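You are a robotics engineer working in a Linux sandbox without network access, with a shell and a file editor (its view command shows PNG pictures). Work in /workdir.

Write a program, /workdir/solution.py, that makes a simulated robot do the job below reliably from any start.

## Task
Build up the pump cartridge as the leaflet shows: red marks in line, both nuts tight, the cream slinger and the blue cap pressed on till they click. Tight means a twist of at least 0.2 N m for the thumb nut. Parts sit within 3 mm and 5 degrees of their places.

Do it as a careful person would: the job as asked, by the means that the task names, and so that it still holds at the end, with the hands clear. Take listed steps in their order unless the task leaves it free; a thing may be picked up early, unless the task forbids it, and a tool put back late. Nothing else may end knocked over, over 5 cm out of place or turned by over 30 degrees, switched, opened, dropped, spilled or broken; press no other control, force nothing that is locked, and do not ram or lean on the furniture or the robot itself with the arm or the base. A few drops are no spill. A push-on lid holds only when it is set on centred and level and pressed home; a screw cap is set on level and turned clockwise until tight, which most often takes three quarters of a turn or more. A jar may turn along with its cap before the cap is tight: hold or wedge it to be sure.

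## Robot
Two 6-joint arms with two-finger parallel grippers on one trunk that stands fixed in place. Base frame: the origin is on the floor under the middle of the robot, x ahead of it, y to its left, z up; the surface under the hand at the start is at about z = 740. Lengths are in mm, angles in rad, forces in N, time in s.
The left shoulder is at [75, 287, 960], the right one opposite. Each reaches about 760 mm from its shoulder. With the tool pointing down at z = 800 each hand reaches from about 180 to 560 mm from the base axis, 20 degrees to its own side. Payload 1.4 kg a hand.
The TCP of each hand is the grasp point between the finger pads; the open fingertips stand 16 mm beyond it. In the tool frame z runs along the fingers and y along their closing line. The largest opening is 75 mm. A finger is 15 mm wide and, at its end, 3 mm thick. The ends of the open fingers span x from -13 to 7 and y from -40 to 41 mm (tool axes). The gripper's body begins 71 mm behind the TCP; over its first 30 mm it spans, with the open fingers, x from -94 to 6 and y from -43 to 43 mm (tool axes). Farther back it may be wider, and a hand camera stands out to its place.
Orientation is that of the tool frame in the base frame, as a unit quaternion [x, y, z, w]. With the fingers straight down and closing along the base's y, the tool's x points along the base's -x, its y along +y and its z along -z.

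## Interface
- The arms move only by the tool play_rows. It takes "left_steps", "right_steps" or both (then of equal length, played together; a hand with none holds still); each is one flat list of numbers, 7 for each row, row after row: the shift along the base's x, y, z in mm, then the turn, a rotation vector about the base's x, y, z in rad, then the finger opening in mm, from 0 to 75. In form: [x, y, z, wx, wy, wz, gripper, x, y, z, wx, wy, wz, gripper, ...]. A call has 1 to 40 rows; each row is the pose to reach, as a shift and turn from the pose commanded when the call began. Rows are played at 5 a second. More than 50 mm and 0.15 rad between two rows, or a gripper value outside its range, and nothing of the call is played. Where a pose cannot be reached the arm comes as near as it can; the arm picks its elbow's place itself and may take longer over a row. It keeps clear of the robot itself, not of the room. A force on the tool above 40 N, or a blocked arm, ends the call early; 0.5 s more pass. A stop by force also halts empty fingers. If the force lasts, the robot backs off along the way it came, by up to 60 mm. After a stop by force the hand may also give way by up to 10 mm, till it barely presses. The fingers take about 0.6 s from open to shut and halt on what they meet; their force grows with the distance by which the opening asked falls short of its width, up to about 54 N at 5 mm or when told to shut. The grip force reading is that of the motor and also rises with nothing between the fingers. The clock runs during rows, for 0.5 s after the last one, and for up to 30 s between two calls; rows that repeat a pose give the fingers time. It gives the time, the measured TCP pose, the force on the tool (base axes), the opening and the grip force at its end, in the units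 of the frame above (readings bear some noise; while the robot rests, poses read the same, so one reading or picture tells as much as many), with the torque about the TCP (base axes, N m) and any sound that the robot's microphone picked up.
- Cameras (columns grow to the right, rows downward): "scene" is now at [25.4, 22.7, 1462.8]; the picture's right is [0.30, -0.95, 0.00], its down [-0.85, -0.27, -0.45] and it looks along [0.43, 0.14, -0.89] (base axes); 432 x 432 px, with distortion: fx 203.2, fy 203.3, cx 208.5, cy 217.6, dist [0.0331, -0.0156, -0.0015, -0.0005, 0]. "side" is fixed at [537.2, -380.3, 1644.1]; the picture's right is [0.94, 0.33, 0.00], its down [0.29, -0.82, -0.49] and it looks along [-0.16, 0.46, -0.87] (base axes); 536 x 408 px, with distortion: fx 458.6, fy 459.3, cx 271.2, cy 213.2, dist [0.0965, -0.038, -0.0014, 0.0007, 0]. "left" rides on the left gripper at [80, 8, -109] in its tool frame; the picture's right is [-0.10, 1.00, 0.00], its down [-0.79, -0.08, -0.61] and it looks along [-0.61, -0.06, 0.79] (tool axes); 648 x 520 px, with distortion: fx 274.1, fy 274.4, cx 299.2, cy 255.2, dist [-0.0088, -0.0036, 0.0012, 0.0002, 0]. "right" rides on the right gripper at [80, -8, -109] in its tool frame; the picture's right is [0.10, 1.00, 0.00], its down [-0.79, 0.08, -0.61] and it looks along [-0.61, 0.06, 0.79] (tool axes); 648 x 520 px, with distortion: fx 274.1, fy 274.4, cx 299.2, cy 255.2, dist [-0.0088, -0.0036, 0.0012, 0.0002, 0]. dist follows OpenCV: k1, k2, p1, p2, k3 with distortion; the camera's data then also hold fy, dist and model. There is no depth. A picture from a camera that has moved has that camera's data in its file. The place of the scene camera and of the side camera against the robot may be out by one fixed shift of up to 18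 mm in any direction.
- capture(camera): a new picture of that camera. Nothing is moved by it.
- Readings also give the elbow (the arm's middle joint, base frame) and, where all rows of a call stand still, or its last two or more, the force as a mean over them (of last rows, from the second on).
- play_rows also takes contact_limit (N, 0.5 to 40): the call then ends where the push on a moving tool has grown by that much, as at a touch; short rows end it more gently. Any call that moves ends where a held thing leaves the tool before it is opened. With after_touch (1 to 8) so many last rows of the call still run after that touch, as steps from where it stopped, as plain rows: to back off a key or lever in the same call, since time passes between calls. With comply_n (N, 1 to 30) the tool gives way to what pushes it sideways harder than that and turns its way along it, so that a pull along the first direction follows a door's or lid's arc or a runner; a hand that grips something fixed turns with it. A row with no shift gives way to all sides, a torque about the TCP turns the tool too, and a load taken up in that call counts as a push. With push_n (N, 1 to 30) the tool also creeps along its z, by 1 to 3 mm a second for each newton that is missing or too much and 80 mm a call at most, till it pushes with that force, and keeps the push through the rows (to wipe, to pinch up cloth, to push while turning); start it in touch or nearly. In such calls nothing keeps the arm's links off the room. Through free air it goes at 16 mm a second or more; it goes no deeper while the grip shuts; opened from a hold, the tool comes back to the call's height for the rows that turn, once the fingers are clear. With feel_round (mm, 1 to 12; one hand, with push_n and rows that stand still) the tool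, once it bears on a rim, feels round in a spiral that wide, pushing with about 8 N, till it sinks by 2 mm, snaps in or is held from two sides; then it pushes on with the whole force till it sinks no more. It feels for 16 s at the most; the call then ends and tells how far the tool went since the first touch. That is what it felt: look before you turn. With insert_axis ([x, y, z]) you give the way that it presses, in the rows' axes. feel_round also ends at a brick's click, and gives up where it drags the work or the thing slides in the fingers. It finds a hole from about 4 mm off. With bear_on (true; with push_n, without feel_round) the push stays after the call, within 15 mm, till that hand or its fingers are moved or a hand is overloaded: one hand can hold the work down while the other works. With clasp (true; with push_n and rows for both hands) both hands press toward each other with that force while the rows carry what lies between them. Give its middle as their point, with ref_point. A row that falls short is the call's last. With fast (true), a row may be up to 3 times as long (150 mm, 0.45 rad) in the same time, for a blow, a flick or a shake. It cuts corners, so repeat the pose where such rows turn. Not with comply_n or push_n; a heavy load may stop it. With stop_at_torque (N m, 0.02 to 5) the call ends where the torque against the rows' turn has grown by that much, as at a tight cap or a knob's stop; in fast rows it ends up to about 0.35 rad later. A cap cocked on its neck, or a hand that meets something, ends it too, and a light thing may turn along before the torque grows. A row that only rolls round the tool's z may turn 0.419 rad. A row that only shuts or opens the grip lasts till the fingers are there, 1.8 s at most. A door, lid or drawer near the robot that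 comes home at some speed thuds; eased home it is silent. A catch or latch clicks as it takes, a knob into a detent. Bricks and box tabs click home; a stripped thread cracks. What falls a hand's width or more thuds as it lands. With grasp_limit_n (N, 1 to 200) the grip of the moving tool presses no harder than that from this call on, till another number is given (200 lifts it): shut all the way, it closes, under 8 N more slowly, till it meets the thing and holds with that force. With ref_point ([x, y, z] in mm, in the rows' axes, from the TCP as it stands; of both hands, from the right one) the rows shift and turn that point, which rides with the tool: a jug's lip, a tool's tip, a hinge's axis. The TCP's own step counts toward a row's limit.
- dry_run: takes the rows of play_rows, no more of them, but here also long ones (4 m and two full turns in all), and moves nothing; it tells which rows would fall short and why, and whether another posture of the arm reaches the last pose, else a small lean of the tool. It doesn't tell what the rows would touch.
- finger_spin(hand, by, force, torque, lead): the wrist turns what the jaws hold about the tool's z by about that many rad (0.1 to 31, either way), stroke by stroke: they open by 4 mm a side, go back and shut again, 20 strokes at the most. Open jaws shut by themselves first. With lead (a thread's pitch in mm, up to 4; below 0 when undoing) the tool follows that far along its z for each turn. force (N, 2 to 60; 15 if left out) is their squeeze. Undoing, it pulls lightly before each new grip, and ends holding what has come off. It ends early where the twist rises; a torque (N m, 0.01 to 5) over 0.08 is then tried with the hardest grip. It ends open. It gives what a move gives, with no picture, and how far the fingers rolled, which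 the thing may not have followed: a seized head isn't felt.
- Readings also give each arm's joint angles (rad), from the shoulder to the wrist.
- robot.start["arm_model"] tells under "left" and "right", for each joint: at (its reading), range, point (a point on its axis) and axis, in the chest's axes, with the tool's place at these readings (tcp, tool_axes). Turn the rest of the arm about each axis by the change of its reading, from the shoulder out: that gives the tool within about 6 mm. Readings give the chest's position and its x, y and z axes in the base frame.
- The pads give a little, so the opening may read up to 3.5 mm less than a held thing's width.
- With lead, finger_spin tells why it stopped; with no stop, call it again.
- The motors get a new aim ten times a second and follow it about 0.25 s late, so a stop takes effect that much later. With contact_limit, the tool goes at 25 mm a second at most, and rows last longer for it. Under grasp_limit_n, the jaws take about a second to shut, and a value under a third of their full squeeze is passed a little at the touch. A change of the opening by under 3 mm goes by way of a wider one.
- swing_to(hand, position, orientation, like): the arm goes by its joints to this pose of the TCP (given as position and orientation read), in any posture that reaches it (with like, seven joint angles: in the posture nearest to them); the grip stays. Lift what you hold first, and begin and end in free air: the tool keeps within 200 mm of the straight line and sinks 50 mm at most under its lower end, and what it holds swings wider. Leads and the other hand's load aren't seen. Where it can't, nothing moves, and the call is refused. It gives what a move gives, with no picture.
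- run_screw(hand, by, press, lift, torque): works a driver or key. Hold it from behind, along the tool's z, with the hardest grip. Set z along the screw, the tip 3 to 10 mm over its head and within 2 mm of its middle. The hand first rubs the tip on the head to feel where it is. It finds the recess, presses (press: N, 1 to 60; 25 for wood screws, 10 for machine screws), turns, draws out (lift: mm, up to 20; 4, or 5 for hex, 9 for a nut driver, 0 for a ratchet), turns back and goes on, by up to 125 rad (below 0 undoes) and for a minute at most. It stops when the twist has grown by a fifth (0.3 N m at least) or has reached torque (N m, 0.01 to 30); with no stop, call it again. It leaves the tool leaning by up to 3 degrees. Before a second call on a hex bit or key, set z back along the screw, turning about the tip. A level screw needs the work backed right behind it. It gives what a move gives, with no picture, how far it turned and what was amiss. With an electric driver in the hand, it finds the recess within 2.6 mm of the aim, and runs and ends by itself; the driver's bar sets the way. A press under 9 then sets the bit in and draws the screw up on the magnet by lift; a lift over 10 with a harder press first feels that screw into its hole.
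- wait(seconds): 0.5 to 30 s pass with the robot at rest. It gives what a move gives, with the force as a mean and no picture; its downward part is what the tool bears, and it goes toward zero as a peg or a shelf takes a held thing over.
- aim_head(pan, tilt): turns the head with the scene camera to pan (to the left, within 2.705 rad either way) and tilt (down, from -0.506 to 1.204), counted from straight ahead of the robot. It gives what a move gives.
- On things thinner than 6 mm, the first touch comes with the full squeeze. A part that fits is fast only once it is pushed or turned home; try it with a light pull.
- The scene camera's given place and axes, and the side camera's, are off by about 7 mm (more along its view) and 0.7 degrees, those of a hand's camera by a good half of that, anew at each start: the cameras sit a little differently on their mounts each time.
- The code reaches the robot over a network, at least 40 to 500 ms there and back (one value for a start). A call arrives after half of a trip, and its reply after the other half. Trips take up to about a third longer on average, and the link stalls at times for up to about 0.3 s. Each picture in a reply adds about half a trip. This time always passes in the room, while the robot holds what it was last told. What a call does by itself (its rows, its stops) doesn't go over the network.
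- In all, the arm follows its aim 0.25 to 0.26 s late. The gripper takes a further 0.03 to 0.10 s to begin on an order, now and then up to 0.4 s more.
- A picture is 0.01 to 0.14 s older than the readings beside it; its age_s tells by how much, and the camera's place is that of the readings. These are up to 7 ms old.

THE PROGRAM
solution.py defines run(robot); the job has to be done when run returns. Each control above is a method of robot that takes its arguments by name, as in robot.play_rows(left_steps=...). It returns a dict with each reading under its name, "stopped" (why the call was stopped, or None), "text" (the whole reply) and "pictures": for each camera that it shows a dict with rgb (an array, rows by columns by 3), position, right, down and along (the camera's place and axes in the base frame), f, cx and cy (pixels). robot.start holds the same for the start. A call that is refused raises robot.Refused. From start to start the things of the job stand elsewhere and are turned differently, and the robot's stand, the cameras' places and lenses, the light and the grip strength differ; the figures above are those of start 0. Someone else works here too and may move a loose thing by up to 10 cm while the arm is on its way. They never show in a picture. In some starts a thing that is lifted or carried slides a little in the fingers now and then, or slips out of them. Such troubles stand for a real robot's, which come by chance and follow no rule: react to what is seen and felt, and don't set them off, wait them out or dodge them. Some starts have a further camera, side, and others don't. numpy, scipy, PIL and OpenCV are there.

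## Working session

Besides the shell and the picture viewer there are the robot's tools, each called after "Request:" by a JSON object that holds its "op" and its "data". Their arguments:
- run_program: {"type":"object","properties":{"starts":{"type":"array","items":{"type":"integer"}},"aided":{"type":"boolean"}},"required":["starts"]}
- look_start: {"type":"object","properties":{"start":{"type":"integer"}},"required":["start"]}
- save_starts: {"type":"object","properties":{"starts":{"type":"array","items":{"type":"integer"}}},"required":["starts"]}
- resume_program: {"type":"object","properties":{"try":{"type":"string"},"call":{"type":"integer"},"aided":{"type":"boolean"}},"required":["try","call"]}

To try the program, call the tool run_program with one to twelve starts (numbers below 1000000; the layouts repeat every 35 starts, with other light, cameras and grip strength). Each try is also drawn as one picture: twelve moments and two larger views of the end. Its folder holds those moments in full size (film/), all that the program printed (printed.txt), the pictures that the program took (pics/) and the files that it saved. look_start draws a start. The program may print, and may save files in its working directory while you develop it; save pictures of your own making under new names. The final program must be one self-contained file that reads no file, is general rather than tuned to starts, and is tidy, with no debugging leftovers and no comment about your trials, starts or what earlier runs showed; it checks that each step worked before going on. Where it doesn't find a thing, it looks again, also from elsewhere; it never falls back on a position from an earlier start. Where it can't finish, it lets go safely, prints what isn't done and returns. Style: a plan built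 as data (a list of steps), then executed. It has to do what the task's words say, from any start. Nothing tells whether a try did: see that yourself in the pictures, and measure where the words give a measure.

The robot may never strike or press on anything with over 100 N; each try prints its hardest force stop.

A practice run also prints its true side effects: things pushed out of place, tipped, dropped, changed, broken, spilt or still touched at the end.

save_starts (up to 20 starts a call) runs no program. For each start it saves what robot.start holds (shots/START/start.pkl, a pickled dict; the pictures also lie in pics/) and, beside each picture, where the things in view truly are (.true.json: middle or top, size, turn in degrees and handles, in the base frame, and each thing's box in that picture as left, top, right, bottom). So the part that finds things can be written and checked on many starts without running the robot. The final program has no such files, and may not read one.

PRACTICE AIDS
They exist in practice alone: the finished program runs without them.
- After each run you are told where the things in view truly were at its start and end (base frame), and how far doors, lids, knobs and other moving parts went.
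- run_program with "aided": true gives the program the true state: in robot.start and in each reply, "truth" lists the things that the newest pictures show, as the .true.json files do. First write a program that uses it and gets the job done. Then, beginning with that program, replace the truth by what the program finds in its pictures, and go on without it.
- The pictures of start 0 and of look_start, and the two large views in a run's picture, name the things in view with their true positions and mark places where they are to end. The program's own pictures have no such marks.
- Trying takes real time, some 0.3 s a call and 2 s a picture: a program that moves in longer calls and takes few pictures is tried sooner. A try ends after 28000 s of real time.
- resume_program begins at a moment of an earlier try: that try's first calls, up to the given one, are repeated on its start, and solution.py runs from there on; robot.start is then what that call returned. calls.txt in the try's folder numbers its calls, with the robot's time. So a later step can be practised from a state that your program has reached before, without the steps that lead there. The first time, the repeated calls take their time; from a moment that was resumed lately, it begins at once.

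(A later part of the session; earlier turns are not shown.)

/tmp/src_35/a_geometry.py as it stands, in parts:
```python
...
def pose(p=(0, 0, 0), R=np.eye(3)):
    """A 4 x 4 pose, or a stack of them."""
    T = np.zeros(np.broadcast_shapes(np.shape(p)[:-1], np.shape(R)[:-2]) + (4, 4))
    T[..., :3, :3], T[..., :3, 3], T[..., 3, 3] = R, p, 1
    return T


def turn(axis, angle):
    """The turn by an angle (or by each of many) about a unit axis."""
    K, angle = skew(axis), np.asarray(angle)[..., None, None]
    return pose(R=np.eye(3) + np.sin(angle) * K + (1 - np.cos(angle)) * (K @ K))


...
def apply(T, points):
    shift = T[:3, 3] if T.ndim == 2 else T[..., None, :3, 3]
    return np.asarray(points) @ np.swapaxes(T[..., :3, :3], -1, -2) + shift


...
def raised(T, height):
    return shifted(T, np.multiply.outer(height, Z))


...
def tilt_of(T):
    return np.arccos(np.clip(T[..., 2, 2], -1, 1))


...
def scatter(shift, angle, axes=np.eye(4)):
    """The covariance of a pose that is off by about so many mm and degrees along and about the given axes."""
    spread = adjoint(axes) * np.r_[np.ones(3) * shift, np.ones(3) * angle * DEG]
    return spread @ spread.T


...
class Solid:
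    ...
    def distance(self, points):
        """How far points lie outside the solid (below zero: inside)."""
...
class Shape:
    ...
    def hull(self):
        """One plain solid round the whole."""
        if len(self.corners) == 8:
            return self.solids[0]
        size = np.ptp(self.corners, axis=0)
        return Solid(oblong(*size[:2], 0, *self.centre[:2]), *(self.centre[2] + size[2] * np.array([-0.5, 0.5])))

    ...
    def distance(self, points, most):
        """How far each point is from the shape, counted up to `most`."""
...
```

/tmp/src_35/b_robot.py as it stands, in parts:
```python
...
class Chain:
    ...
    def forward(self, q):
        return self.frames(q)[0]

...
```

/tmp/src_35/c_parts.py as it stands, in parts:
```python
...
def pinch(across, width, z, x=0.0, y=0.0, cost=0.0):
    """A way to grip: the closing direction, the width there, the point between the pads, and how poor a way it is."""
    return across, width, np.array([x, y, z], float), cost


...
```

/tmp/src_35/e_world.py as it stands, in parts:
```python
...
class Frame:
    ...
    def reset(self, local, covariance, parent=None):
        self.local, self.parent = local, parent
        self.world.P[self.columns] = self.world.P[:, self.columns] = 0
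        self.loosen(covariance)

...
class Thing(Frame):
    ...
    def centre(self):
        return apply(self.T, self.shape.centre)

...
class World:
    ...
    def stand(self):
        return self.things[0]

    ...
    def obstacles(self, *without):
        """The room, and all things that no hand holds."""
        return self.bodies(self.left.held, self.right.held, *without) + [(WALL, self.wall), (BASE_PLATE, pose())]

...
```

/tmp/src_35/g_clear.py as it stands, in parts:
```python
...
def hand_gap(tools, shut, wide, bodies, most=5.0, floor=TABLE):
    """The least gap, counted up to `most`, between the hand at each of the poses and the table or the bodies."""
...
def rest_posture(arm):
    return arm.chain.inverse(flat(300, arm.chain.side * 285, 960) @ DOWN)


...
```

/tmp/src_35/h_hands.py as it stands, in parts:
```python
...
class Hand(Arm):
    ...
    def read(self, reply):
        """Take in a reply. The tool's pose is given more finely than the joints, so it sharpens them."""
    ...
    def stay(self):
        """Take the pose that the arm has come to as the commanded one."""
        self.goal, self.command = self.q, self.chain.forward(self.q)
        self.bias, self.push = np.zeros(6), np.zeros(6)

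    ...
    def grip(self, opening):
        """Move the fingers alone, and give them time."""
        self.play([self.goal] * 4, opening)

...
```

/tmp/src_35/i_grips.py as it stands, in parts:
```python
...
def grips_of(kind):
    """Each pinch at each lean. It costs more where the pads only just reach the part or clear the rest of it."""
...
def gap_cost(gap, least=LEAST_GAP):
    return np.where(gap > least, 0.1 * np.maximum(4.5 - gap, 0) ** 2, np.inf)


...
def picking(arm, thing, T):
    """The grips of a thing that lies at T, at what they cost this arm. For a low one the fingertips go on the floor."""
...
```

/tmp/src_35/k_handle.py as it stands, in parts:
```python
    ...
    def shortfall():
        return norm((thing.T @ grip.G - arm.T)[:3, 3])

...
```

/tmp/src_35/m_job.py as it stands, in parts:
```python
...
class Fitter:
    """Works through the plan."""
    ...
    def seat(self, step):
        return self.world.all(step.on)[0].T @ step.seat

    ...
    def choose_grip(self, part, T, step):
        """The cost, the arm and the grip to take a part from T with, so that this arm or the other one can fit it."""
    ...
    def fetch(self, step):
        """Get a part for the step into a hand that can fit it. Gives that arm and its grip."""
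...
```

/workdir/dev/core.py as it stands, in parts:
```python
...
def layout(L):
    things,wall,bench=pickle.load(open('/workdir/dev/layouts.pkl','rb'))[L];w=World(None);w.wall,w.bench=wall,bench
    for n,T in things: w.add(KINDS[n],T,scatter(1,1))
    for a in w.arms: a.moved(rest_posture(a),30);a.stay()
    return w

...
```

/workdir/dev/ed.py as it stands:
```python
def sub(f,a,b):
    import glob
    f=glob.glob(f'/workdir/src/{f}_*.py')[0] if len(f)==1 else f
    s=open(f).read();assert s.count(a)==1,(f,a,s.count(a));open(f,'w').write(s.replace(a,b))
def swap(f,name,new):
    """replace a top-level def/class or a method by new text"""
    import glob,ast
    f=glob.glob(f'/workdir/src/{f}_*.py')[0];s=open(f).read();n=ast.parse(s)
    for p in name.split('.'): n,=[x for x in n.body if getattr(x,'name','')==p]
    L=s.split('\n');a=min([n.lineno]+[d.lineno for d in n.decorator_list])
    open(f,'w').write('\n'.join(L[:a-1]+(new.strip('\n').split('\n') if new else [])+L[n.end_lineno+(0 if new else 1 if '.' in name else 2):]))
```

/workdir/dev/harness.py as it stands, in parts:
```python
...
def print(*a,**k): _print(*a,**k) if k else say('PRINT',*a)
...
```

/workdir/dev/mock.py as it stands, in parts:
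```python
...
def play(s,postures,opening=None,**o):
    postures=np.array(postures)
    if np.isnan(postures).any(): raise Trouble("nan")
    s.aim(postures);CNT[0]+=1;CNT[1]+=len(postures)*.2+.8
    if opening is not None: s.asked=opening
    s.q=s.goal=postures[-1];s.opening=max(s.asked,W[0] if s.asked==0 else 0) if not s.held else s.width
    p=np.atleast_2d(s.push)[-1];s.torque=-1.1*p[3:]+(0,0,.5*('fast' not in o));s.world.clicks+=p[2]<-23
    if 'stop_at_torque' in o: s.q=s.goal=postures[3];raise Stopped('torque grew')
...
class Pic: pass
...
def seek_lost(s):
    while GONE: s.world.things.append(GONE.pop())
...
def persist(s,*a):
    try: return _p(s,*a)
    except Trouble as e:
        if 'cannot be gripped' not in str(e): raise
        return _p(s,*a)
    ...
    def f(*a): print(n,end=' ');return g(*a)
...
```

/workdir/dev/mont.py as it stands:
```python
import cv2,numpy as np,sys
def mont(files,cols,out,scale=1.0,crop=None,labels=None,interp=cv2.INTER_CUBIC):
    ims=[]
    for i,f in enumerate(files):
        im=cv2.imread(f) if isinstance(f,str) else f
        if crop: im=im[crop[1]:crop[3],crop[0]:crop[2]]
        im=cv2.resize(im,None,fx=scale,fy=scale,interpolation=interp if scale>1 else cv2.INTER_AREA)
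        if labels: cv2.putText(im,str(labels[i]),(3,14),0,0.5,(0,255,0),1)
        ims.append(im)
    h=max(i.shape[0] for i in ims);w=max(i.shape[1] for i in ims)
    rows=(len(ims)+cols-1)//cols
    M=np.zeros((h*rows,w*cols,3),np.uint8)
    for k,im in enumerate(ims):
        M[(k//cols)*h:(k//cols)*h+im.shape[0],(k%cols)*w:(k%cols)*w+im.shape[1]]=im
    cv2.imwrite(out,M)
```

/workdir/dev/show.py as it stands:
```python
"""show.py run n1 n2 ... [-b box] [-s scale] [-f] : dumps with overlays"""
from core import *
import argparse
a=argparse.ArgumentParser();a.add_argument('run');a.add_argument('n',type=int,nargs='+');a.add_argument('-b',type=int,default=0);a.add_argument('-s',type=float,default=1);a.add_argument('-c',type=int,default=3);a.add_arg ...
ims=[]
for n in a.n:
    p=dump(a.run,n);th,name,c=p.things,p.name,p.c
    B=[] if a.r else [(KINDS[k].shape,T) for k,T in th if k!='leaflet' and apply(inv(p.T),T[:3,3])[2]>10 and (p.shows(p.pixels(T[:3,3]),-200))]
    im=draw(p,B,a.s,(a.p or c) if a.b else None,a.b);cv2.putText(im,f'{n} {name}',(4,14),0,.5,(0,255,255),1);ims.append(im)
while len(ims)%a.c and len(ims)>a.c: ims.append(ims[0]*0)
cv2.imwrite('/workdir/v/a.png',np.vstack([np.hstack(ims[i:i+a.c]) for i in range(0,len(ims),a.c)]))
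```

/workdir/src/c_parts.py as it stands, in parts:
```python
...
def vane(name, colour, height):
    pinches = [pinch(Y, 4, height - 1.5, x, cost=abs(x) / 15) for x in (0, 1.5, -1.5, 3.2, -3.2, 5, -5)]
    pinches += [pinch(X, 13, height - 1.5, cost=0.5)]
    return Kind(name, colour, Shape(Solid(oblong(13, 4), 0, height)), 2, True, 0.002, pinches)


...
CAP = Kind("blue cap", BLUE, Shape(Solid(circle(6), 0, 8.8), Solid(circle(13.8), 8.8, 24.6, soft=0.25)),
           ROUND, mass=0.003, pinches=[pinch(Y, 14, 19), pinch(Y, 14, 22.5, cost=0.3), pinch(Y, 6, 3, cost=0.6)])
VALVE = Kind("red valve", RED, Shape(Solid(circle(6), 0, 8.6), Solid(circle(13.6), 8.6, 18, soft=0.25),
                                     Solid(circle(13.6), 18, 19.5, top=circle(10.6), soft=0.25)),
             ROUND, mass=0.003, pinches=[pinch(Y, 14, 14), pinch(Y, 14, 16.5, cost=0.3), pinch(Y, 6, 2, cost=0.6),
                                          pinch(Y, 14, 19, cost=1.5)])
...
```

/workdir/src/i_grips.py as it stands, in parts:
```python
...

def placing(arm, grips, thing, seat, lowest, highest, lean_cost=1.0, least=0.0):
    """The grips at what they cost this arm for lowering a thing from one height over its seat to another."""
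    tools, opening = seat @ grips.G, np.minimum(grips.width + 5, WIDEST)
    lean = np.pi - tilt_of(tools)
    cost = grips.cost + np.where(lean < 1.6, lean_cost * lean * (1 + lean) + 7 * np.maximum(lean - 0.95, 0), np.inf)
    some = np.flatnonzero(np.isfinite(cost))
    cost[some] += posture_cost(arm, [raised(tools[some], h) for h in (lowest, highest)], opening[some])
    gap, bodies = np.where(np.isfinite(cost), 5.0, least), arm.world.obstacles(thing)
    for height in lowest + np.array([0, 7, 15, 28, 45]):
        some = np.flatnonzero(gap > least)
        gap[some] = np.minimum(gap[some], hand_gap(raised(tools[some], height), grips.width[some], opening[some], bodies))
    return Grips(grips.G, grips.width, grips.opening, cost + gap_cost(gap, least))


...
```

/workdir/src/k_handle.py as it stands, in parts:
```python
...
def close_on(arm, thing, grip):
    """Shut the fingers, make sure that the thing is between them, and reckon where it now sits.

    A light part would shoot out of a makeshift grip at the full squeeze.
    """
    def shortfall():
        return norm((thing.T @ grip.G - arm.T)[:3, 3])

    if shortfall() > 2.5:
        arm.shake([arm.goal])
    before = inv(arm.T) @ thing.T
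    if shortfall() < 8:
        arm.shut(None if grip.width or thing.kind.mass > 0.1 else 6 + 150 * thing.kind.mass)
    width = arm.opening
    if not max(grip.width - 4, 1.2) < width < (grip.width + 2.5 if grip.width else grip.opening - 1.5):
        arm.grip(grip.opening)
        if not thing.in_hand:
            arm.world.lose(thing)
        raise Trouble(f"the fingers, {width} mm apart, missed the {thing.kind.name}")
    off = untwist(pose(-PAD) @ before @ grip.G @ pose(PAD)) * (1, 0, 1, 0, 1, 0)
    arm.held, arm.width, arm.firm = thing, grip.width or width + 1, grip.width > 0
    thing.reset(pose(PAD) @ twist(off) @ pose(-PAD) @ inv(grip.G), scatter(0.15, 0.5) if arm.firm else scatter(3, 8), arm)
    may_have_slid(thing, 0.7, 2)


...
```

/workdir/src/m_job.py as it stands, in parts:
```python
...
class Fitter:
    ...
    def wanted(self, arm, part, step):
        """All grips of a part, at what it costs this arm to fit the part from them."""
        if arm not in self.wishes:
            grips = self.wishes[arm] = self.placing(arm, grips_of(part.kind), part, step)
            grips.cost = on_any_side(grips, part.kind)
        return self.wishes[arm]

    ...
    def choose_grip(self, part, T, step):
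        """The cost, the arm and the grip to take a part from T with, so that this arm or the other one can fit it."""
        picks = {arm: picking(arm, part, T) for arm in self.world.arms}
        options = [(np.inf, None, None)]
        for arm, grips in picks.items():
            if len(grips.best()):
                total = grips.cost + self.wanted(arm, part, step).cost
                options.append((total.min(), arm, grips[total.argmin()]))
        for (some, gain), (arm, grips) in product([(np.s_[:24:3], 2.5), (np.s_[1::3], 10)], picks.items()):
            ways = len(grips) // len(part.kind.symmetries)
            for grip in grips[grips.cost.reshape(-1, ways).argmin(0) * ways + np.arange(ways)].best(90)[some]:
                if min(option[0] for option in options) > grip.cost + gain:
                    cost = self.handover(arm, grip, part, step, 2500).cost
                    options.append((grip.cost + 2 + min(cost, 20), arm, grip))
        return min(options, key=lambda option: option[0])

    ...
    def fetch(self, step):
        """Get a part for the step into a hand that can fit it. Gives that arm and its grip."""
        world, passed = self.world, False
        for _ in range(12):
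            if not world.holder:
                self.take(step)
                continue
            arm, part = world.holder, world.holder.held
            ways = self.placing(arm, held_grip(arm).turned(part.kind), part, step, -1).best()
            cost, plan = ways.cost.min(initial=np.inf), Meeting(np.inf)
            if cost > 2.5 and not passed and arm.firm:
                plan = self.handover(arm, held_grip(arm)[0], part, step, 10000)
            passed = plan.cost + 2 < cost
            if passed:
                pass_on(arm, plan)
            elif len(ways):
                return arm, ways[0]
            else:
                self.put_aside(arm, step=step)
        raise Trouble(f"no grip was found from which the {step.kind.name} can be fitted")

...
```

```bash
cd /workdir/dev; W=170 ./lg 035_start260 376 520 | grep -v "settle\|   see\|identify\|close_looks\|back_off\|find_nested" | awk '!($2=="choose_grip" && $1==p){print} {p=$1}'; python show.py '035*272' 762 764 -b 60 -s 5
```

```text
 377 see l stand q=0.59 n=793 d=202 [-0.1 -0.5 -0.1 0.1 0 -0.1]
 377 see l thin stator ring q=0.51 n=872 d=185 [0.2 -0.1 0.2 0 0 0]
 377 see l short rotor q=0.70 n=458 d=172 [0.1 -0.1 -0.1 0 0 0]
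 378 see r stand q=0.64 n=1155 d=210 [0.1 0 0 0 0.1 0]
 378 see r thin stator ring q=0.72 n=924 d=202 [-0.1 -0.1 0.1 0 0 0]
 378 see r short rotor q=0.67 n=487 d=196 [0 0 0 -0.1 0 0]
 378 inspect [0.54 0.15] [377, 378] [([17.5, -0.4], 66.0, -179, 0)] 
 378 ==== checkpoint 10 short vane real 1469s cpu 192s
 378 improvised short vane 3.8 open 33 lean 11 at [-4 7 6] across [0 -1 0] [4.0s]
 381 see l stand q=0.59 n=583 d=105 [-0.5 0.4 0.4 0 0.1 -0.2]
 381 see l parts tray q=0.71 n=928 d=331 [1.1 0.1 0.5 -0.1 0 0.2]
 381 see l short vane q=0.00 n=0 d=179 [0 0 0 0 0 0]
 381 PRINT trying again: the short vane is not where it was
 385 see l stand q=0.52 n=964 d=210 [1 -1.3 -0.8 -0.1 -0.1 -0.1]
 385 see l parts tray q=0.69 n=546 d=267 [-0.7 -0.6 0.2 0 0 -0.1]
 387 see l stand q=0.63 n=1386 d=220 [1.1 -1.2 -0.5 0 -0.2 -0.1]
 387 see l parts tray q=0.60 n=136 d=418 [0 0 0 0 0 0]
 389 see l stand q=0.68 n=648 d=198 [0.2 -0.4 -0.6 0 0 -0.2]
 389 see l parts tray q=0.86 n=482 d=162 [-0.2 -0.1 -0.1 0 0 -0.1]
 391 see l stand q=0.64 n=491 d=157 [0.3 1.4 0.6 0.1 0 0.1]
 391 see l parts tray q=0.71 n=907 d=283 [0.7 0.4 -0.2 -0.1 0 0.1]
 393 see l stand q=0.54 n=583 d=192 [0.6 1.3 -0.3 0.2 -0.1 0.2]
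 393 see l parts tray q=0.85 n=729 d=418 [0 0 0.3 -0.1 0.1 0]
 395 see l stand q=0.66 n=1093 d=231 [0.6 -0.7 -0.7 -0.1 0 -0.1]
 395 see l parts tray q=0.79 n=180 d=118 [-0.1 -0.4 0.2 -0.1 0 0]
 397 see l stand q=0.74 n=198 d=165 [-0.3 2.2 1 0.3 0.1 0]
 397 see l parts tray q=0.76 n=1083 d=247 [0.2 0 0.6 -0.2 0 0.1]
 399 see l stand q=0.65 n=1005 d=216 [0.3 0.9 0 0 -0.1 0.1]
 399 see l parts tray q=0.87 n=602 d=185 [0.3 0.3 0 0 0 0]
 401 see l stand q=0.55 n=411 d=155 [-0.3 0.5 0.3 0 0 0.2]
 401 see l parts tray q=0.81 n=1427 d=306 [0.6 0.4 -0.1 0 0 0.1]
 401 seek short vane [(array([513., 226., 814]), 0), (array([547., 153., 742]), 92)] true [([548.0, 155.0, 742.0], -12.0, 90), ([515.0, 226.0, 814.0], 169.0, 0)] [10.6s]
 401 improvised short vane 7.7 open 43 lean 7 at [-6 3 6] across [0.6 0 0.8] [3.6s]
 403 see l stand q=0.56 n=258 d=114 [-0.1 -1.1 -1 -0.1 0 -0.1]
 403 see l parts tray q=0.68 n=1011 d=307 [0.1 0.3 1 0 0 0.1]
 403 see l short vane q=0.46 n=55 d=189 [-0.2 -2.4 -0.7 -0.4 -0.9 3.3]
 403 drag TROUBLE the left arm cannot go straight there
 403 PRINT trying again: the left arm cannot go straight there
 405 choose_grip short vane at [545 145 740] cost inf 
 405 improvised short vane [1.0s]
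 405 PRINT trying again: no hand can get at it
 407 see l stand q=0.56 n=856 d=193 [0.1 -0.2 -1.2 -0.1 0 0]
 407 see l parts tray q=0.79 n=1172 d=285 [0 -0.1 1 0 -0.1 0]
 409 see l stand q=0.69 n=788 d=178 [0 0 -0.4 -0.1 0 0.1]
 409 see l parts tray q=0.84 n=591 d=205 [-0.5 0 -0.6 0.1 0 -0.1]
 411 see l stand q=0.67 n=597 d=181 [0.6 -0.3 -0.4 -0.1 -0.1 0]
 411 see l parts tray q=0.89 n=627 d=212 [-0.7 -0.1 -0.4 0.1 0.1 -0.1]
 413 see l stand q=0.72 n=378 d=159 [-0.6 0.5 -0.2 0 0.1 0.1]
 413 see l parts tray q=0.77 n=1307 d=277 [1.2 0.4 0.8 0 0 0.2]
 415 see l stand q=0.63 n=862 d=173 [-0.1 0 -0.4 0 0 0]
 415 see l parts tray q=0.89 n=688 d=180 [-0.3 -0.2 0 0 0 -0.1]
 417 see l stand q=0.59 n=585 d=149 [-0.3 0.5 -0.1 0.1 0 0.1]
 417 see l parts tray q=0.67 n=1411 d=325 [0.3 0 0.4 -0.1 0 0.1]
 417 seek short vane [(array([513., 226., 814]), 0), (array([547., 154., 742]), 90)] true [([548.0, 155.0, 742.0], -12.0, 90), ([515.0, 226.0, 814.0], 169.0, 0)] [5.6s]
 417 improvised short vane 7.4 open 39 lean 0 at [-4 2 11] across [1 0 0.1] [3.1s]
 419 see l stand q=0.51 n=267 d=111 [0.2 0.1 0.3 0.1 0 0]
 419 see l parts tray q=0.67 n=949 d=309 [0 0.3 -0.3 0.1 0 0]
 419 see l short vane q=0.55 n=42 d=187 [-0.1 -1 0.4 0.8 -1.1 -0.9]
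 421 see l stand q=0.51 n=287 d=89 [-1.1 0.4 -0.7 0 0.2 0.1]
 421 see l parts tray q=0.60 n=996 d=291 [0.6 -0.1 0.9 -0.1 -0.1 0.1]
 421 see l short vane q=0.00 n=0 d=161 [0 0 0 0 0 0]
 425 drag short vane cost 4.53 at [5 7 10] lean 5 shift [-87 -23 0] 
 427 see l stand q=0.74 n=665 d=189 [1.6 -0.3 -0.1 0 -0.2 -0.1]
 427 see l parts tray q=0.71 n=1093 d=272 [-1.5 -0.2 0.4 0.1 0.1 -0.2]
 429 see l stand q=0.83 n=305 d=127 [0.5 1.1 0.2 0.1 -0.1 0.1]
 429 see l parts tray q=0.77 n=1379 d=290 [0.1 0.3 0.4 -0.1 0.1 0.1]
 431 see l stand q=0.61 n=1194 d=227 [0 -1.3 0 -0.2 0 -0.1]
 431 see l parts tray q=0.85 n=633 d=213 [0.1 0.1 -0.5 0.1 0 0]
 433 see l stand q=0.59 n=220 d=129 [-0.4 0 -0.1 0 0 0.1]
 433 see l parts tray q=0.76 n=1232 d=284 [-0.4 -0.6 0.6 0 0 -0.1]
 435 see l stand q=0.67 n=871 d=169 [0.2 -0.7 -0.5 -0.2 0 0]
 435 see l parts tray q=0.78 n=796 d=235 [-0.4 -0.1 -0.3 0.1 0 0]
 437 see l stand q=0.67 n=979 d=207 [0.4 -0.7 -0.2 -0.1 0 -0.1]
 437 see l parts tray q=0.78 n=178 d=140 [-0.1 -0.3 0.3 -0.1 0 0]
 437 seek short vane [(array([513., 226., 814]), 0), (array([481., 140., 743]), 91)] true [([483.0, 142.0, 742.0], -12.0, 90), ([515.0, 226.0, 814.0], 169.0, 0)] [4.9s]
 439 see l stand q=0.85 n=369 d=111 [0.5 0.5 0.2 0 -0.1 0.1]
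 439 see l parts tray q=0.81 n=1145 d=291 [0.3 0.1 0 0 0 0.1]
 439 see l short vane q=0.69 n=110 d=181 [0.1 -1.8 0.1 0 0 1.1]
 441 see l stand q=0.85 n=359 d=83 [0 0.1 -0.1 0 0 0]
 441 see l parts tray q=0.82 n=1056 d=277 [0.2 0.1 0.3 0 0 0]
 441 see l short vane q=0.48 n=123 d=157 [0 -1 -0.4 -1 0.2 0.1]
 444 close_on 12.2 of 13.0 
 445 choose_grip short vane at [355 237 742] cost 24.13 left w=13.0 lean=1 
 451 set_down [354 235 760] 
 453 see l stand q=0.61 n=943 d=270 [1.3 0 0.5 0.1 -0.2 0]
 455 see l stand q=0.54 n=648 d=204 [-0.1 0 -0.2 0 0 0.1]
 457 see l stand q=0.58 n=1037 d=266 [1 -0.5 0.6 0.1 -0.1 -0.2]
 459 see l stand q=0.00 n=0 d=190 [0 0 0 0 0 0]
 461 see l stand q=0.63 n=772 d=273 [0.5 -2.3 0.9 -0.2 -0.1 -0.3]
 463 see l stand q=0.57 n=535 d=209 [0.3 0.1 -0.4 -0.1 0 0.1]
 465 see l stand q=0.00 n=0 d=190 [0 0 0 0 0 0]
 467 see l stand q=0.48 n=1079 d=261 [0.7 0 0.5 -0.1 -0.1 0.1]
 469 see l stand q=0.61 n=948 d=248 [0 -0.6 0.5 -0.1 0 -0.1]
 469 seek short vane [(array([513., 226., 814]), 0), (array([351., 229., 742]), 90)] true [([353.0, 229.0, 742.0], 152.0, 90), ([515.0, 226.0, 814.0], 169.0, 0)] [8.5s]
 471 see l stand q=0.59 n=856 d=167 [0.6 1.1 0.6 0 -0.1 0.2]
 471 see l short vane q=0.64 n=133 d=184 [0 -2.8 -1.8 1.1 0.8 -0.3]
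 473 see l stand q=0.55 n=938 d=148 [0.1 0.4 0.4 0.1 0 0]
 473 see l short vane q=0.54 n=151 d=157 [0.1 0.2 -0.4 1 0.2 0.2]
 476 close_on 11.7 of 13.0 
 477 choose_grip short vane at [444 460 757] cost 24.15 left w=13.0 lean=1 
 484 set_down [444 458 775] 
 486 see l plate tray q=0.81 n=1451 d=241 [-0.4 0.6 0.4 0 0 0.1]
 488 see l plate tray q=0.74 n=932 d=255 [0.7 -1.1 0.1 0 0 -0.1]
 490 see l plate tray q=0.83 n=1038 d=202 [-0.2 1.1 -0.2 0.1 0 0.1]
 492 see l plate tray q=0.79 n=622 d=211 [0.3 -0.5 0.3 0.1 0 0]
 494 see l plate tray q=0.75 n=1032 d=234 [-0.7 1 0.4 0.1 0 0.2]
 496 see l plate tray q=0.79 n=1205 d=262 [-1.7 0.7 0.5 0 0 0.2]
 496 seek short vane [(array([513., 226., 814]), 0), (array([449., 454., 757]), 91)] true [([449.0, 453.0, 757.0], 17.0, 90), ([515.0, 226.0, 814.0], 169.0, 0)] [4.5s]
 498 see l plate tray q=0.88 n=719 d=202 [-0.3 0.9 0.2 0.2 0 0.1]
 498 see l short vane q=0.66 n=138 d=178 [1.3 5.4 2.2 8.3 0.7 0.6]
 500 see l plate tray q=0.85 n=684 d=177 [0.5 -0.8 -0.4 0 0 -0.1]
 500 see l short vane q=0.60 n=122 d=159 [0.1 -0.4 -0.1 -0.7 0.2 0.4]
 502 close_on 11.7 of 13.0 
 503 choose_grip short vane at [366 342 743] cost 23.86 left w=13.0 lean=0 
 509 set_down [365 340 756] 
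 511 see l stand q=0.00 n=0 d=198 [0 0 0 0 0 0]
 511 see l plate tray q=0.88 n=751 d=334 [-1.7 0.4 -0.8 0 0.2 0.2]
 513 see l stand q=0.60 n=801 d=338 [0.3 0.2 0.3 -0.2 0 0.2]
 513 see l plate tray q=0.78 n=508 d=302 [0.2 0.3 0.7 0.1 -0.1 0]
 515 see l stand q=0.56 n=986 d=262 [0.2 -1.9 0.1 -0.3 0 -0.1]
 515 see l plate tray q=0.75 n=907 d=421 [-0.4 0.2 0.5 0.1 0 0]
 517 see l plate tray q=0.75 n=1020 d=349 [-2.3 0.8 -1 0 0.3 0.1]
 519 see l plate tray q=0.85 n=144 d=218 [-1.1 0 -0.8 -0.1 0.2 0.1]
```

View /workdir/v/a.png

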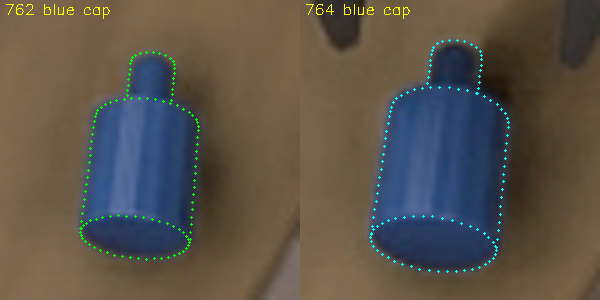

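```bash
cd /workdir/src; sed -n 108,200p h_hands.py; grep -n "def hand_gap" -A22 g_clear.py; grep -n "def floor_under" -A10 g_clear.py; grep -n "def layout" -A22 ../dev/core.py; cat ../dev/ed.py
```

```text
    def lift(self, height):
        """Go straight up or, where the arm is too short for that, by the shoulder alone."""
        try:
            rows = self.straight(raised(self.forward(self.goal), height), pace=8)
        except Trouble:
            rows = self.paced([self.goal, self.goal + SHOULDER * height / self.chain.jacobian(self.goal)[2, 1]], 8)
        self.play(rows)

    def shake(self, rows, opening=None):
        """Play rows, then shake the joints free of their friction."""
        self.play([*rows, *(rows[-1] + SHAKE)], opening)

    def settle(self, rows, opening=None):
        """Play and shake in free air, and note how far from their aim the joints come to rest."""
        self.shake(rows, opening)
        J = self.chain.jacobian(self.q)
        off, usual = J @ (self.goal - self.q), np.repeat([1.2, 0.006], 3)
        self.bias = self.bias + np.clip(off - 0.75 * np.clip(off, -usual, usual), -4 * usual, 4 * usual)

    def way_to(self, q, opening=None):
        """Rows through free air to a posture. The other arm makes way if it has to."""
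        other = self.world.other(self)
        for posture in [other.goal] + [rest_posture(other), RAISED_POSTURE] * (not other.held):
            if mutual_gap(self, q, other, posture, not other.held) > (-5 if other.held else 5):
                other.withdraw(posture)
                path = route(self, self.goal, q, max(self.opening, opening or 0))
                if path is not None:
                    return self.paced(path, 36 if self.held else 46)
        raise Trouble(f"the {self.name} arm has no free way")

    def travel(self, q, opening=None):
        self.play([*self.way_to(q, opening), q], opening)

    def withdraw(self, q=None):
        """Go to a posture of rest."""
        q = rest_posture(self) if q is None else q
        if norm(q - self.goal) > 0.1:
            path = route(self, self.goal, q, self.opening)
            if path is None and q is RAISED_POSTURE:
                raise Trouble(f"the {self.name} arm is hemmed in")
            self.withdraw(RAISED_POSTURE) if path is None else self.play(self.paced(path, 46))

    def back_off(self):
        """Leave a tight place, straight up or backwards, whichever way has more room."""
        self.goal, self.push, way_back, self.way_back = self.q, np.zeros(6), self.way_back, []
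        if len(way_back):
            self.play(way_back)
        world, T = self.world, self.T
        if free_gap(self, self.q, self.opening) > 15:
            return
        over_stand = world.things and norm(world.stand.centre - T[:3, 3]) < 110
        height = max(CLEAR_HEIGHT + 20 - T[2, 3], 20) if over_stand else 40
        ends = raised(T, height), T @ pose(-(20 if self.held else 50) * Z)
        ways = [between(T, end, np.linspace(0, 1, 7)) for end in ends]
        ways = [way for way in ways if self.room(self.inverse(way)).min() > -0.02][:1 if self.held else 2]
        bodies = [*world.bodies(self.held), world.other(self).body]
        if ways:
            self.line(max(ways, key=lambda way: hand_gap(way, self.opening, self.opening, bodies).sum())[-1], pace=8)
        else:
            self.lift(height)

    def make_room(self, point):
        """Withdraw if the empty hand is near a place where the other one is to work."""
        if not self.held and norm(self.T[:3, 3] - point) < 230:
            self.withdraw()

    def grip(self, opening):
        """Move the fingers alone, and give them time."""
        self.play([self.goal] * 4, opening)

    def shut(self, force=None):
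        """Shut the fingers. With a force, they press no harder than that till they are opened again."""
        self.gentle = force is not None
        self.play([self.goal] * (20 if force else 6), 0, **({"grasp_limit_n": force} if force else {}))

    def look(self):
        reply = self.world.robot.capture(camera=self.name)
        self.world.listen(reply)
        picture = Picture(reply["pictures"][self.name])
        picture.arm, picture.postures = self, [(arm.q, arm.opening) for arm in self.world.arms]
        self.world.place(picture, self)
        return picture

    def look_at(self, points, elevation, **wishes):
        """Go where the camera sees the points, and take a picture; None where there is no such place."""
        for q in viewpoints(self, points, elevation, **wishes)[:4]:
            path = route(self, self.goal, q, self.opening)
            if path is not None:
                self.play([*self.paced(path, 46), q, q])
                return self.look()
        return None
42:def hand_gap(tools, shut, wide, bodies, most=5.0, floor=TABLE):
43-    """The least gap, counted up to `most`, between the hand at each of the poses and the table or the bodies."""
44-    shut, wide = (np.broadcast_to(opening, len(tools)) for opening in (shut, wide))
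45-    corners = apply(tools, spread(HAND_CORNERS, wide))
46-    gap = (corners[..., 2] - floor - HAND_CORNERS[:, 3]).min(1, initial=most)
47-    for shape, T in bodies:
48-        balls = apply(inv(T) @ tools, spread(HAND_BALLS, wide))
49-        rough = shape.hull.distance(balls.reshape(-1, 3)).reshape(balls.shape[:2]) - HAND_BALLS[:, 3]
50-        close = np.flatnonzero((rough.min(1) < most + 8) & (gap > -2))
51-        for some in np.split(close, range(100, len(close), 100)) if len(close) else ():
52-            faces = shape.distance(apply(inv(T), corners[some]), 50) - HAND_CORNERS[:, 3]
53-            edges = hand_distance(apply(inv(tools[some]) @ T, shape.cloud), shut[some, None], wide[some, None])
54-            gap[some] = np.minimum.reduce([gap[some], faces.min(1), edges.min(1)])
55-    return gap
56-
57-
58-def link_balls(arm, q):
59-    """Balls round the upper arm (three), the forearm (three) and the wrist (two), for each posture."""
60-    p = np.moveaxis(arm.chain.frames(q)[1], -2, 0)
61-    middles = [p[k] + share * (p[k + 1] - p[k]) for k, share in
62-               ((1, 0.35), (1, 0.68), (1, 1), (2, 0.25), (2, 0.5), (2, 0.75), (3, 0), (3, 1))]
63-    return np.stack(middles, -2), np.array([45, 45, 65, 70, 62, 55, 58, 58])
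64-
79:def layout(L):
80-    things,wall,bench=pickle.load(open('/workdir/dev/layouts.pkl','rb'))[L];w=World(None);w.wall,w.bench=wall,bench
81-    for n,T in things: w.add(KINDS[n],T,scatter(1,1))
82-    for a in w.arms: a.moved(rest_posture(a),30);a.stay()
83-    return w
84-
85-def pictures_of(run,ns):
86-    d=glob.glob(f'/workdir/runs/{run}')[0];C=pickle.load(open(d+'/calls.pkl','rb'));w=World(None);P=[]
87-    for n in ns:
88-        if not os.path.exists(f'{d}/d/{n:04d}.jpg'): continue
89-        p=dump(run,n);last={c[1]:c[3] for c in C if c[0]<n};gr=pickle.load(open(f'{d}/d/{n:04d}.pkl','rb'))[6]
90-        p.postures=[(last.get(a.name,rest_posture(a)),g[0]) for a,g in zip(w.arms,gr)];p.arm=w.arms[int(norm(gr[0][1][:3,3]-p.T[:3,3])>norm(gr[1][1][:3,3]-p.T[:3,3]))];P.append(p)
91-    return w,P
def sub(f,a,b):
    import glob
    f=glob.glob(f'/workdir/src/{f}_*.py')[0] if len(f)==1 else f
    s=open(f).read();assert s.count(a)==1,(f,a,s.count(a));open(f,'w').write(s.replace(a,b))
def swap(f,name,new):
    """replace a top-level def/class or a method by new text"""
    import glob,ast
    f=glob.glob(f'/workdir/src/{f}_*.py')[0];s=open(f).read();n=ast.parse(s)
    for p in name.split('.'): n,=[x for x in n.body if getattr(x,'name','')==p]
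    L=s.split('\n');a=min([n.lineno]+[d.lineno for d in n.decorator_list])
    open(f,'w').write('\n'.join(L[:a-1]+(new.strip('\n').split('\n') if new else [])+L[n.end_lineno+(0 if new else 1 if '.' in name else 2):]))
```

```bash
cd /workdir/dev; python - <<'E'
from ed import *
swap('h','Hand.shut','''
    def shut(self, force=NO_GRASP_LIMIT):
        """Shut the fingers, to press no harder than the force till they are opened or shut anew."""
        limit = {"grasp_limit_n": force} if self.gentle or force < NO_GRASP_LIMIT else {}
        self.gentle = force < NO_GRASP_LIMIT
        self.play([self.goal] * (20 if self.gentle else 6), 0, **limit)
''')
sub('k','''    A light part would shoot out of a makeshift grip at the full squeeze.
''','''    At the full squeeze a light part may shoot away, if it lies on its side or the grip is a makeshift one.
''')
sub('k','''    before = inv(arm.T) @ thing.T
    if shortfall() < 8:
        arm.shut(None if grip.width or thing.kind.mass > 0.1 else 6 + 150 * thing.kind.mass)
''','''    before, square = inv(arm.T) @ thing.T, grip.width and (thing.in_hand or abs(thing.T[2, 2]) > 0.97)
    if shortfall() < 8:
        arm.shut(NO_GRASP_LIMIT if square or thing.kind.mass > 0.1 else 6 + 150 * thing.kind.mass)
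''')
sub('i','''def placing(arm, grips, thing, seat, lowest, highest, lean_cost=1.0, least=0.0):
    """The grips at what they cost this arm for lowering a thing from one height over its seat to another."""
    tools, opening = seat @ grips.G, np.minimum(grips.width + 5, WIDEST)
    lean = np.pi - tilt_of(tools)
    cost = grips.cost + np.where(lean < 1.6, lean_cost * lean * (1 + lean) + 7 * np.maximum(lean - 0.95, 0), np.inf)
''','''def lean_cost(tools, weight=1.0):
    lean = np.pi - tilt_of(tools)
    return np.where(lean < 1.6, weight * lean * (1 + lean) + 7 * np.maximum(lean - 0.95, 0), np.inf)


@lru_cache(None)
def standing_cost(kind):
    """What it costs to stand a part upright on the bare table, from each of its grips."""
    grips = grips_of(kind)
    gap = hand_gap(grips.G, grips.width, np.minimum(grips.width + 5, WIDEST), [], floor=0)
    return on_any_side(lean_cost(grips.G) + gap_cost(gap), kind)


def placing(arm, grips, thing, seat, lowest, highest, lean_weight=1.0, least=0.0):
    """The grips at what they cost this arm for lowering a thing from one height over its seat to another."""
    tools, opening = seat @ grips.G, np.minimum(grips.width + 5, WIDEST)
    cost = grips.cost + lean_cost(tools, lean_weight)
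''')
swap('i','on_any_side','''
def on_any_side(costs, kind):
    """The costs of a kind's grips when the thing may be put down with any of its like sides forward."""
    count = len(kind.symmetries)
    return np.tile(costs.reshape(count, -1).min(0), count)
''')
sub('m','on_any_side(grips, part.kind)','on_any_side(grips.cost, part.kind)')
sub('m','''                options.append((total.min(), arm, grips[total.argmin()]))
''','''                if tilt_of(T) > 1:
                    total = np.minimum(total, grips.cost + standing_cost(part.kind) + 4)
                options.append((total.min(), arm, grips[total.argmin()]))
''')
sub('m','''"""The cost, the arm and the grip to take a part from T with, so that this arm or the other one can fit it."""''','''"""The cost, the arm and the grip to take a part from T with: to fit it, to pass it on or to stand it up."""''')
sub('m','''            elif len(ways):
                return arm, ways[0]''','''            elif len(ways):
                if arm.gentle:
                    arm.shut()
                return arm, ways[0]''')
sub('c','pinch(X, 13, height - 1.5, cost=0.5)','pinch(X, 13, height - 5, cost=0.5)')
sub('c','pinch(Y, 6, 3, cost=0.6)','pinch(Y, 6, -1, cost=1.5)')
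sub('c','pinch(Y, 6, 2, cost=0.6)','pinch(Y, 6, -1, cost=1.5)')
E
grep -n "lean_cost\|on_any_side" ../src/*.py | head -20
grep -h "pass_on\|choose_grip.*w=6" ../runs/03[2-5]*/log.txt | grep "cap\|valve" | head -20
cat > t68.py <<'E'
"""dev: can a part that lies on its side or upside down be fetched? (mock)"""
import sys
args=sys.argv[1:];sys.argv[1:]=[]
exec(open('/workdir/dev/mock.py').read())
core.ARGS=args
exec('''
rng=np.random.default_rng(int(ARGS[0]));tilt=float(ARGS[1])
for r in ARGS[2:]:
    w=layout(int(r));f=Fitter.__new__(Fitter);f.world=w;f.placed={};w.lost=[];w.clicks=0
    print('\\n##',r,end=' ');f.persist(f.bring_stand_near);print(w.stand.centre.round())
    for k,st in enumerate(PLAN):
        free=[t for t in w.all(st.kind) if not t.fitted] or [w.add(st.kind,f.seat(st),scatter(1,1))];t=free[0]
        if len(free)==1 and st.kind not in PLATES and st.kind is not WASHER:
            while 1:
                p=rng.uniform((250,-330,740),(620,400,740));A=turn(Z,rng.uniform(0,7))@turn(X,tilt*DEG)@pose(-t.shape.centre)
                if min(o.hull.distance(apply(inv(T),[p+8*Z]))[0] for o,T in w.obstacles(t))>40: break
            t.reset(pose(p)@raised(A,-apply(A,t.shape.corners)[:,2].min()),scatter(1,1));f.wishes={};t0=time.time()
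            for a in w.arms: a.q=a.goal=rest_posture(a);a.opening=30;a.stay();a.width=0
            print('  ',st.kind.name,p.round()[:2],round(f.choose_grip(t,t.T,st)[0],1),end=' ')
            try: f.fetch(st)
            except Trouble as e: print('GAVE UP',e,end=' ')
            print(round(time.time()-t0),flush=True);f.seek_lost()
        t.reset(f.seat(st),scatter(1,1));t.fitted=True;f.placed[st]=t
        for a in w.arms: a.held=None
''',core.__dict__)
E
(timeout 500 python t68.py 1 90 32 15 > /tmp/m1.txt 2>&1 &) ; timeout 500 python t68.py 2 90 27 25 > /tmp/m2.txt 2>&1; sleep 15; cat /tmp/m1.txt /tmp/m2.txt | cut -c1-300
```

```text
../src/i_grips.py:163:def lean_cost(tools, weight=1.0):
../src/i_grips.py:173:    return on_any_side(lean_cost(grips.G) + gap_cost(gap), kind)
../src/i_grips.py:179:    cost = grips.cost + lean_cost(tools, lean_weight)
../src/i_grips.py:201:def on_any_side(costs, kind):
../src/m_job.py:90:            grips.cost = on_any_side(grips.cost, part.kind)
 759 Fitter.choose_grip red valve at [ 547. -278.  760.] cost 7.05 right w=6.0 lean=22 [8.7s]
 744 Fitter.choose_grip blue cap at [329. -37. 746.] cost 9.97 right w=6.0 lean=33 [3.5s]
 760 Fitter.choose_grip blue cap at [299. -23. 747.] cost 7.43 right w=6.0 lean=4 [3.8s]

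## 32 [427. 248. 795.]
   dowel pin [ 453. -310.] 4.3 r6 pass_on l6 6
   tall rotor [305. 268.] 4.7 r42 pass_on l14 4
   long vane [321. 256.] 8.5 l13 pass_on r4 5
   short rotor [566. 299.] 2.0 l12 1
   short vane [ 351. -325.] 24.2 r13 set_down LOSE improvised LOSE GAVE UP no hand can get at it 5
   thumb nut [ 558. -284.] 5.6 r24 pass_on l24 7
   bearing bush [ 397. -326.] 4.3 r24 5
   slinger [279.  27.] 5.4 r24 pass_on l24 12
   blue cap [256.  30.] 22.2 l14 set_down LOSE l14 set_down l14 12
   red valve [ 256. -108.] 6.0 r14 7

## 15 l60 set_down l60 set_down slide_stand l6 slide_stand l6 [472. 265. 795.]
   dowel pin [ 263. -194.] 3.7 r6 pass_on l6 3
   tall rotor [309. 365.] 1.8 l8 1
   long vane [303. 194.] 9.8 l13 set_down l4 7
   short rotor [ 267. -202.] 3.2 r42 pass_on l12 3
   short vane [417. 369.] 8.6 l13 set_down l4 5
   thumb nut [294. -67.] 3.1 r24 pass_on l24 12
   bearing bush [ 346. -137.] 4.8 r24 pass_on l24 6
   slinger [524. 145.] 6.6 r24 10
   blue cap [ 257. -270.] 3.5 l14 4
   red valve [ 556. -285.] 4.3 r6 pass_on l14 15

## 27 slide_stand l60 [445. 183. 795.]
   dowel pin [ 290. -254.] 3.7 l6 3
   tall rotor [ 287. -302.] 1.8 r8 1
   long vane [582. 280.] 10.0 l13 pass_on r4 4
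   short rotor [257. 278.] 1.8 l12 1
   short vane [ 266. -114.] 24.2 l13 set_down LOSE improvised l0 set_down LOSE l13 set_down l4 15
   thumb nut [ 255. -113.] 3.4 r24 pass_on l24 12
   bearing bush [ 291. -288.] 4.0 r24 5
   slinger [ 368. -294.] 3.7 r24 8
   blue cap [ 444. -325.] 5.9 r6 pass_on l14 5
   red valve [ 544. -292.] 6.6 r14 set_down l14 12

## 25 [274. 170. 795.]
   dowel pin [415. 257.] 4.1 l6 2
   tall rotor [ 608. -298.] 3.5 r42 pass_on l14 1
   long vane [ 289. -328.] 5.9 r13 pass_on l4 2
   short rotor [ 610. -135.] 2.5 l12 1
   short vane [274. 275.] 24.2 l13 set_down LOSE improvised l0 set_down LOSE l13 set_down LOSE l4 13
   thumb nut [542. 201.] 4.7 l24 pass_on r24 6
   bearing bush [ 580. -152.] 6.4 r24 pass_on l24 7
   slinger [498. 205.] 3.7 l24 pass_on r24 9
   blue cap [410. 106.] 4.0 r14 6
   red valve [ 616. -151.] 5.4 r6 pass_on l14 14
```

```bash
cd /workdir/dev; cat > t69.py <<'E'
from core import *
w=layout(25)
for kind in (SHORT_VANE,CAP,VALVE):
  t=w.all(kind)[0];sc=standing_cost(kind);g=grips_of(kind)
  n=len(g)//len(kind.symmetries)
  print(kind.name,sorted({(int(g.width[k]),round(180-tilt_of(g.G[k])/DEG)) for k in range(n) if np.isfinite(sc[k]) and 180-tilt_of(g.G[k])/DEG>35 and tilt_of(g.G[k])>90*DEG}))
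  for p in ((274,275,740),(420,300,740),(600,250,740)):
    w.things=[x for x in w.things if x.kind in (STAND,LEAFLET) or x is t]
    out=[]
    for a in range(0,360,20):
        A=turn(Z,a*DEG)@turn(X,90*DEG)@pose(-t.shape.centre);T=pose(p)@raised(A,-apply(A,t.shape.corners)[:,2].min())
        pk=picking(w.left,t,T);c=pk.cost+sc;k=c.argmin();out.append(f'{c[k]:.1f}/{180-tilt_of(T@pk.G[k])/DEG:.0f}' if np.isfinite(c[k]) else '-')
    print('  ',p,*out)
E
python t69.py
```

```text
short vane [(4, 38), (4, 41), (4, 45), (4, 48), (4, 50), (4, 51), (4, 53), (4, 54), (13, 38), (13, 41), (13, 45), (13, 48), (13, 50), (13, 51), (13, 53), (13, 54)]
   (274, 275, 740) 5.1/37 5.2/52 - - 5.5/37 5.1/37 5.1/37 5.1/37 5.1/37 5.1/37 5.2/52 - - 5.5/37 5.1/37 5.1/37 5.1/37 5.1/37
   (420, 300, 740) 5.1/37 4.5/52 4.5/52 4.5/52 4.7/52 4.7/52 - - 5.2/37 5.1/37 4.5/52 4.5/52 4.5/52 4.7/52 4.7/52 - - 5.2/37
   (600, 250, 740) - - - - - 4.5/52 - - - - - - - - 4.5/52 - - -Traceback (most recent call last):
  File "/workdir/dev/t69.py", line 4, in <module>
    t=w.all(kind)[0];sc=standing_cost(kind);g=grips_of(kind)
      ~~~~~~~~~~~^^^
IndexError: list index out of range
```

```bash
cd /workdir/dev; for a in "269 428 436" "272 474 482" "277 458 465" "279 453 460"; do set -- $a; W=150 ./lg 035_start$1 $2 $3 | grep -v " see \|settle"; echo; done; W=260 ./lg 035_start269 336 352 | grep -v "settle"; echo; W=330 ./lg 035_start249 308 312| grep -v " see \|settle";  W=330 ./lg 035_start249 749 761| grep -v " see \|settle"
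```

```text
 434 line_up [2.0s]
 434 tap TROUBLE the right arm cannot go straight there
 434 lower TROUBLE the right arm cannot go straight there
 434 PRINT trying again: the right arm cannot go straight there
 435 Hand.back_off 
 436 Hand.back_off 

 477 inspect [0.73 -0.15] [476, 477] [([0.9, -0.4], 82.0, 0, 0)] 
 477 ==== checkpoint 12 end cover real 2016s cpu 236s
 477 choose_grip washer at [444 -99 762] cost 0.68 left w=18.0 lean=7 [4.1s]
 477 choose_grip washer at [444 -154 762] cost 1.55 left w=18.0 lean=30 [1.3s]
 480 PRINT trying again: the left arm cannot go straight there
 480 Hand.back_off 
 480 Hand.back_off 
 481 choose_grip washer at [443 -100 762] cost 0.86 left w=18.0 lean=11 [4.2s]
 481 choose_grip washer at [444 -154 762] cost 1.55 left w=18.0 lean=30 [1.3s]

 463 PRINT trying again: the left arm cannot go straight there
 464 Hand.back_off 
 464 Hand.back_off 

 454 close_on 15.8 of 18.0 
 458 line_up TROUBLE the right arm cannot go straight there
 458 PRINT trying again: the right arm cannot go straight there
 459 Hand.back_off 
 459 Hand.back_off 
 459 choose_grip washer at [253 12 742] cost 1.36 left w=18.0 lean=0 [1.1s]
 459 choose_grip washer at [294 16 742] cost 1.36 left w=18.0 lean=0 [1.3s]
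 459 choose_grip washer at [251 -62 742] cost 1.36 left w=18.0 lean=0 [1.2s]
 459 choose_grip washer at [282 -23 742] cost 1.36 left w=18.0 lean=0 [1.3s]

 336 close_on 2.4 of 4.0 
 339 see l stand q=0.69 n=496 d=199 [-0.6 2.2 -0.5 0.3 0.1 0]
 339 see l thin stator ring q=0.53 n=796 d=188 [0.4 0 0.3 0 0 0.1]
 339 see l short vane q=0.60 n=62 d=138 [0.2 0 0.4 -0.3 0.2 -0.4]
 343 see r stand q=0.69 n=371 d=219 [-1.4 -1 -1.3 -0.2 0.2 -0.2]
 343 see r thin stator ring q=0.67 n=650 d=208 [-0.2 0 0.2 0 -0.1 0]
 343 see r short rotor q=0.35 n=528 d=200 [0.1 0 0 0 0 0]
 343 see r short vane q=0.57 n=70 d=191 [1 -0.3 -0.1 -0.1 -0.2 0]
 343 see l stand q=0.52 n=812 d=172 [0.1 0.6 -0.3 0.1 0 0.1]
 343 see l thin stator ring q=0.69 n=748 d=162 [-0.1 0 0.3 0 0 0.1]
 343 see l short rotor q=0.43 n=229 d=156 [0 0 0.2 0.1 0 0]
 343 see l short vane q=0.43 n=17 d=139 [0 -0.1 0 0 0 0.2]
 343 line_up [1.0s]
 345 !! play_rows stopped in row 7 (left hand): the force on the tool passed its limit at 40 N (the readings are from after the stop); the commanded pose is now the measured one ['stopped in row 7 (left hand): the force on the tool passed its limit at 40 N (th
 345 tap TROUBLE stopped in row 7 (left hand): the force on the tool passed its limit at 40 N (the readings are from after the stop); the commanded pose is now the measured one
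 345 lower TROUBLE stopped in row 7 (left hand): the force on the tool passed its limit at 40 N (the readings are from after the stop); the commanded pose is now the measured one
 345 PRINT trying again: stopped in row 7 (left hand): the force on the tool passed its limit at 40 N (the readings are from after the stop); the commanded pose is now the measured one
 346 Hand.back_off 
 347 Hand.back_off 
 350 see l stand q=0.70 n=519 d=198 [-0.2 1 -0.3 0.2 0.1 0]
 350 see l thin stator ring q=0.69 n=781 d=187 [0.1 -0.1 0.2 0 0 0.1]
 350 see l short vane q=0.43 n=55 d=139 [0 0 0 0 -0.1 0]

 311 !! play_rows None ["left hand out of reach, approached as far as the arm can: row 9 (row 9: the arm would meet the robot's body; short by 5.0 mm and 0.0 rad)"]
 311 Hand.back_off TROUBLE the left arm fell short
 311 set_down TROUBLE the left arm fell short
 311 PRINT trying again: the left arm fell short
 750 inspect [0.55 0.18] [749, 750] [([1.0, 21.4], 85.0, -151, 0)] 
 750 ==== checkpoint 20 red valve real 3247s cpu 264s
 750 Hand.back_off 
 751 !! play_rows None ['left hand out of reach, approached as far as the arm can: row 12 (row 12: the arm would meet the other arm; short by 12.0 mm and 0.052 rad)']
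 751 PRINT trying again: the left arm fell short
 753 Hand.back_off 
 754 Hand.back_off 
 755 !! play_rows None ['left hand out of reach, approached as far as the arm can: row 5 (row 5: the arm would meet the other arm; short by 22.0 mm and 0.105 rad)']
 757 Hand.back_off 
 757 Hand.back_off 
 759 END 16 [([0.0, -0.0], 0.0, 0, 0), ([0.4, -0.9], 34.0, 0, 0), ([1.3, -0.5], 56.0, -180, 0), ([0.4, -0.9], 66.0, 0, 0), ([0.9, 0.4], 82.0, 0, 0), ([0.9, 0.4], 23.0, 0, 0), ([0.9, 0.4], 66.0, 1, 0), ([40.7, 0.2], 94.0, -142, 0), ([-39.8, 0.2], 94.0, -150, 0), ([0.9, 0.4], 85.0, -137, 0), ([1.0, 21.4], 85.0, -151, 0), ([41.1, -
 761 END 16 [([0.0, -0.0], 0.0, 0, 0), ([0.4, -0.9], 34.0, 0, 0), ([1.3, -0.5], 56.0, -180, 0), ([0.4, -0.9], 66.0, 0, 0), ([0.9, 0.4], 82.0, 0, 0), ([0.9, 0.4], 23.0, 0, 0), ([0.9, 0.4], 66.0, 1, 0), ([40.7, 0.2], 94.0, -142, 0), ([-39.8, 0.2], 94.0, -150, 0), ([0.9, 0.4], 85.0, -137, 0), ([1.0, 21.4], 85.0, -151, 0), ([41.1, -
 761 end real 3262s cpu 265s
```

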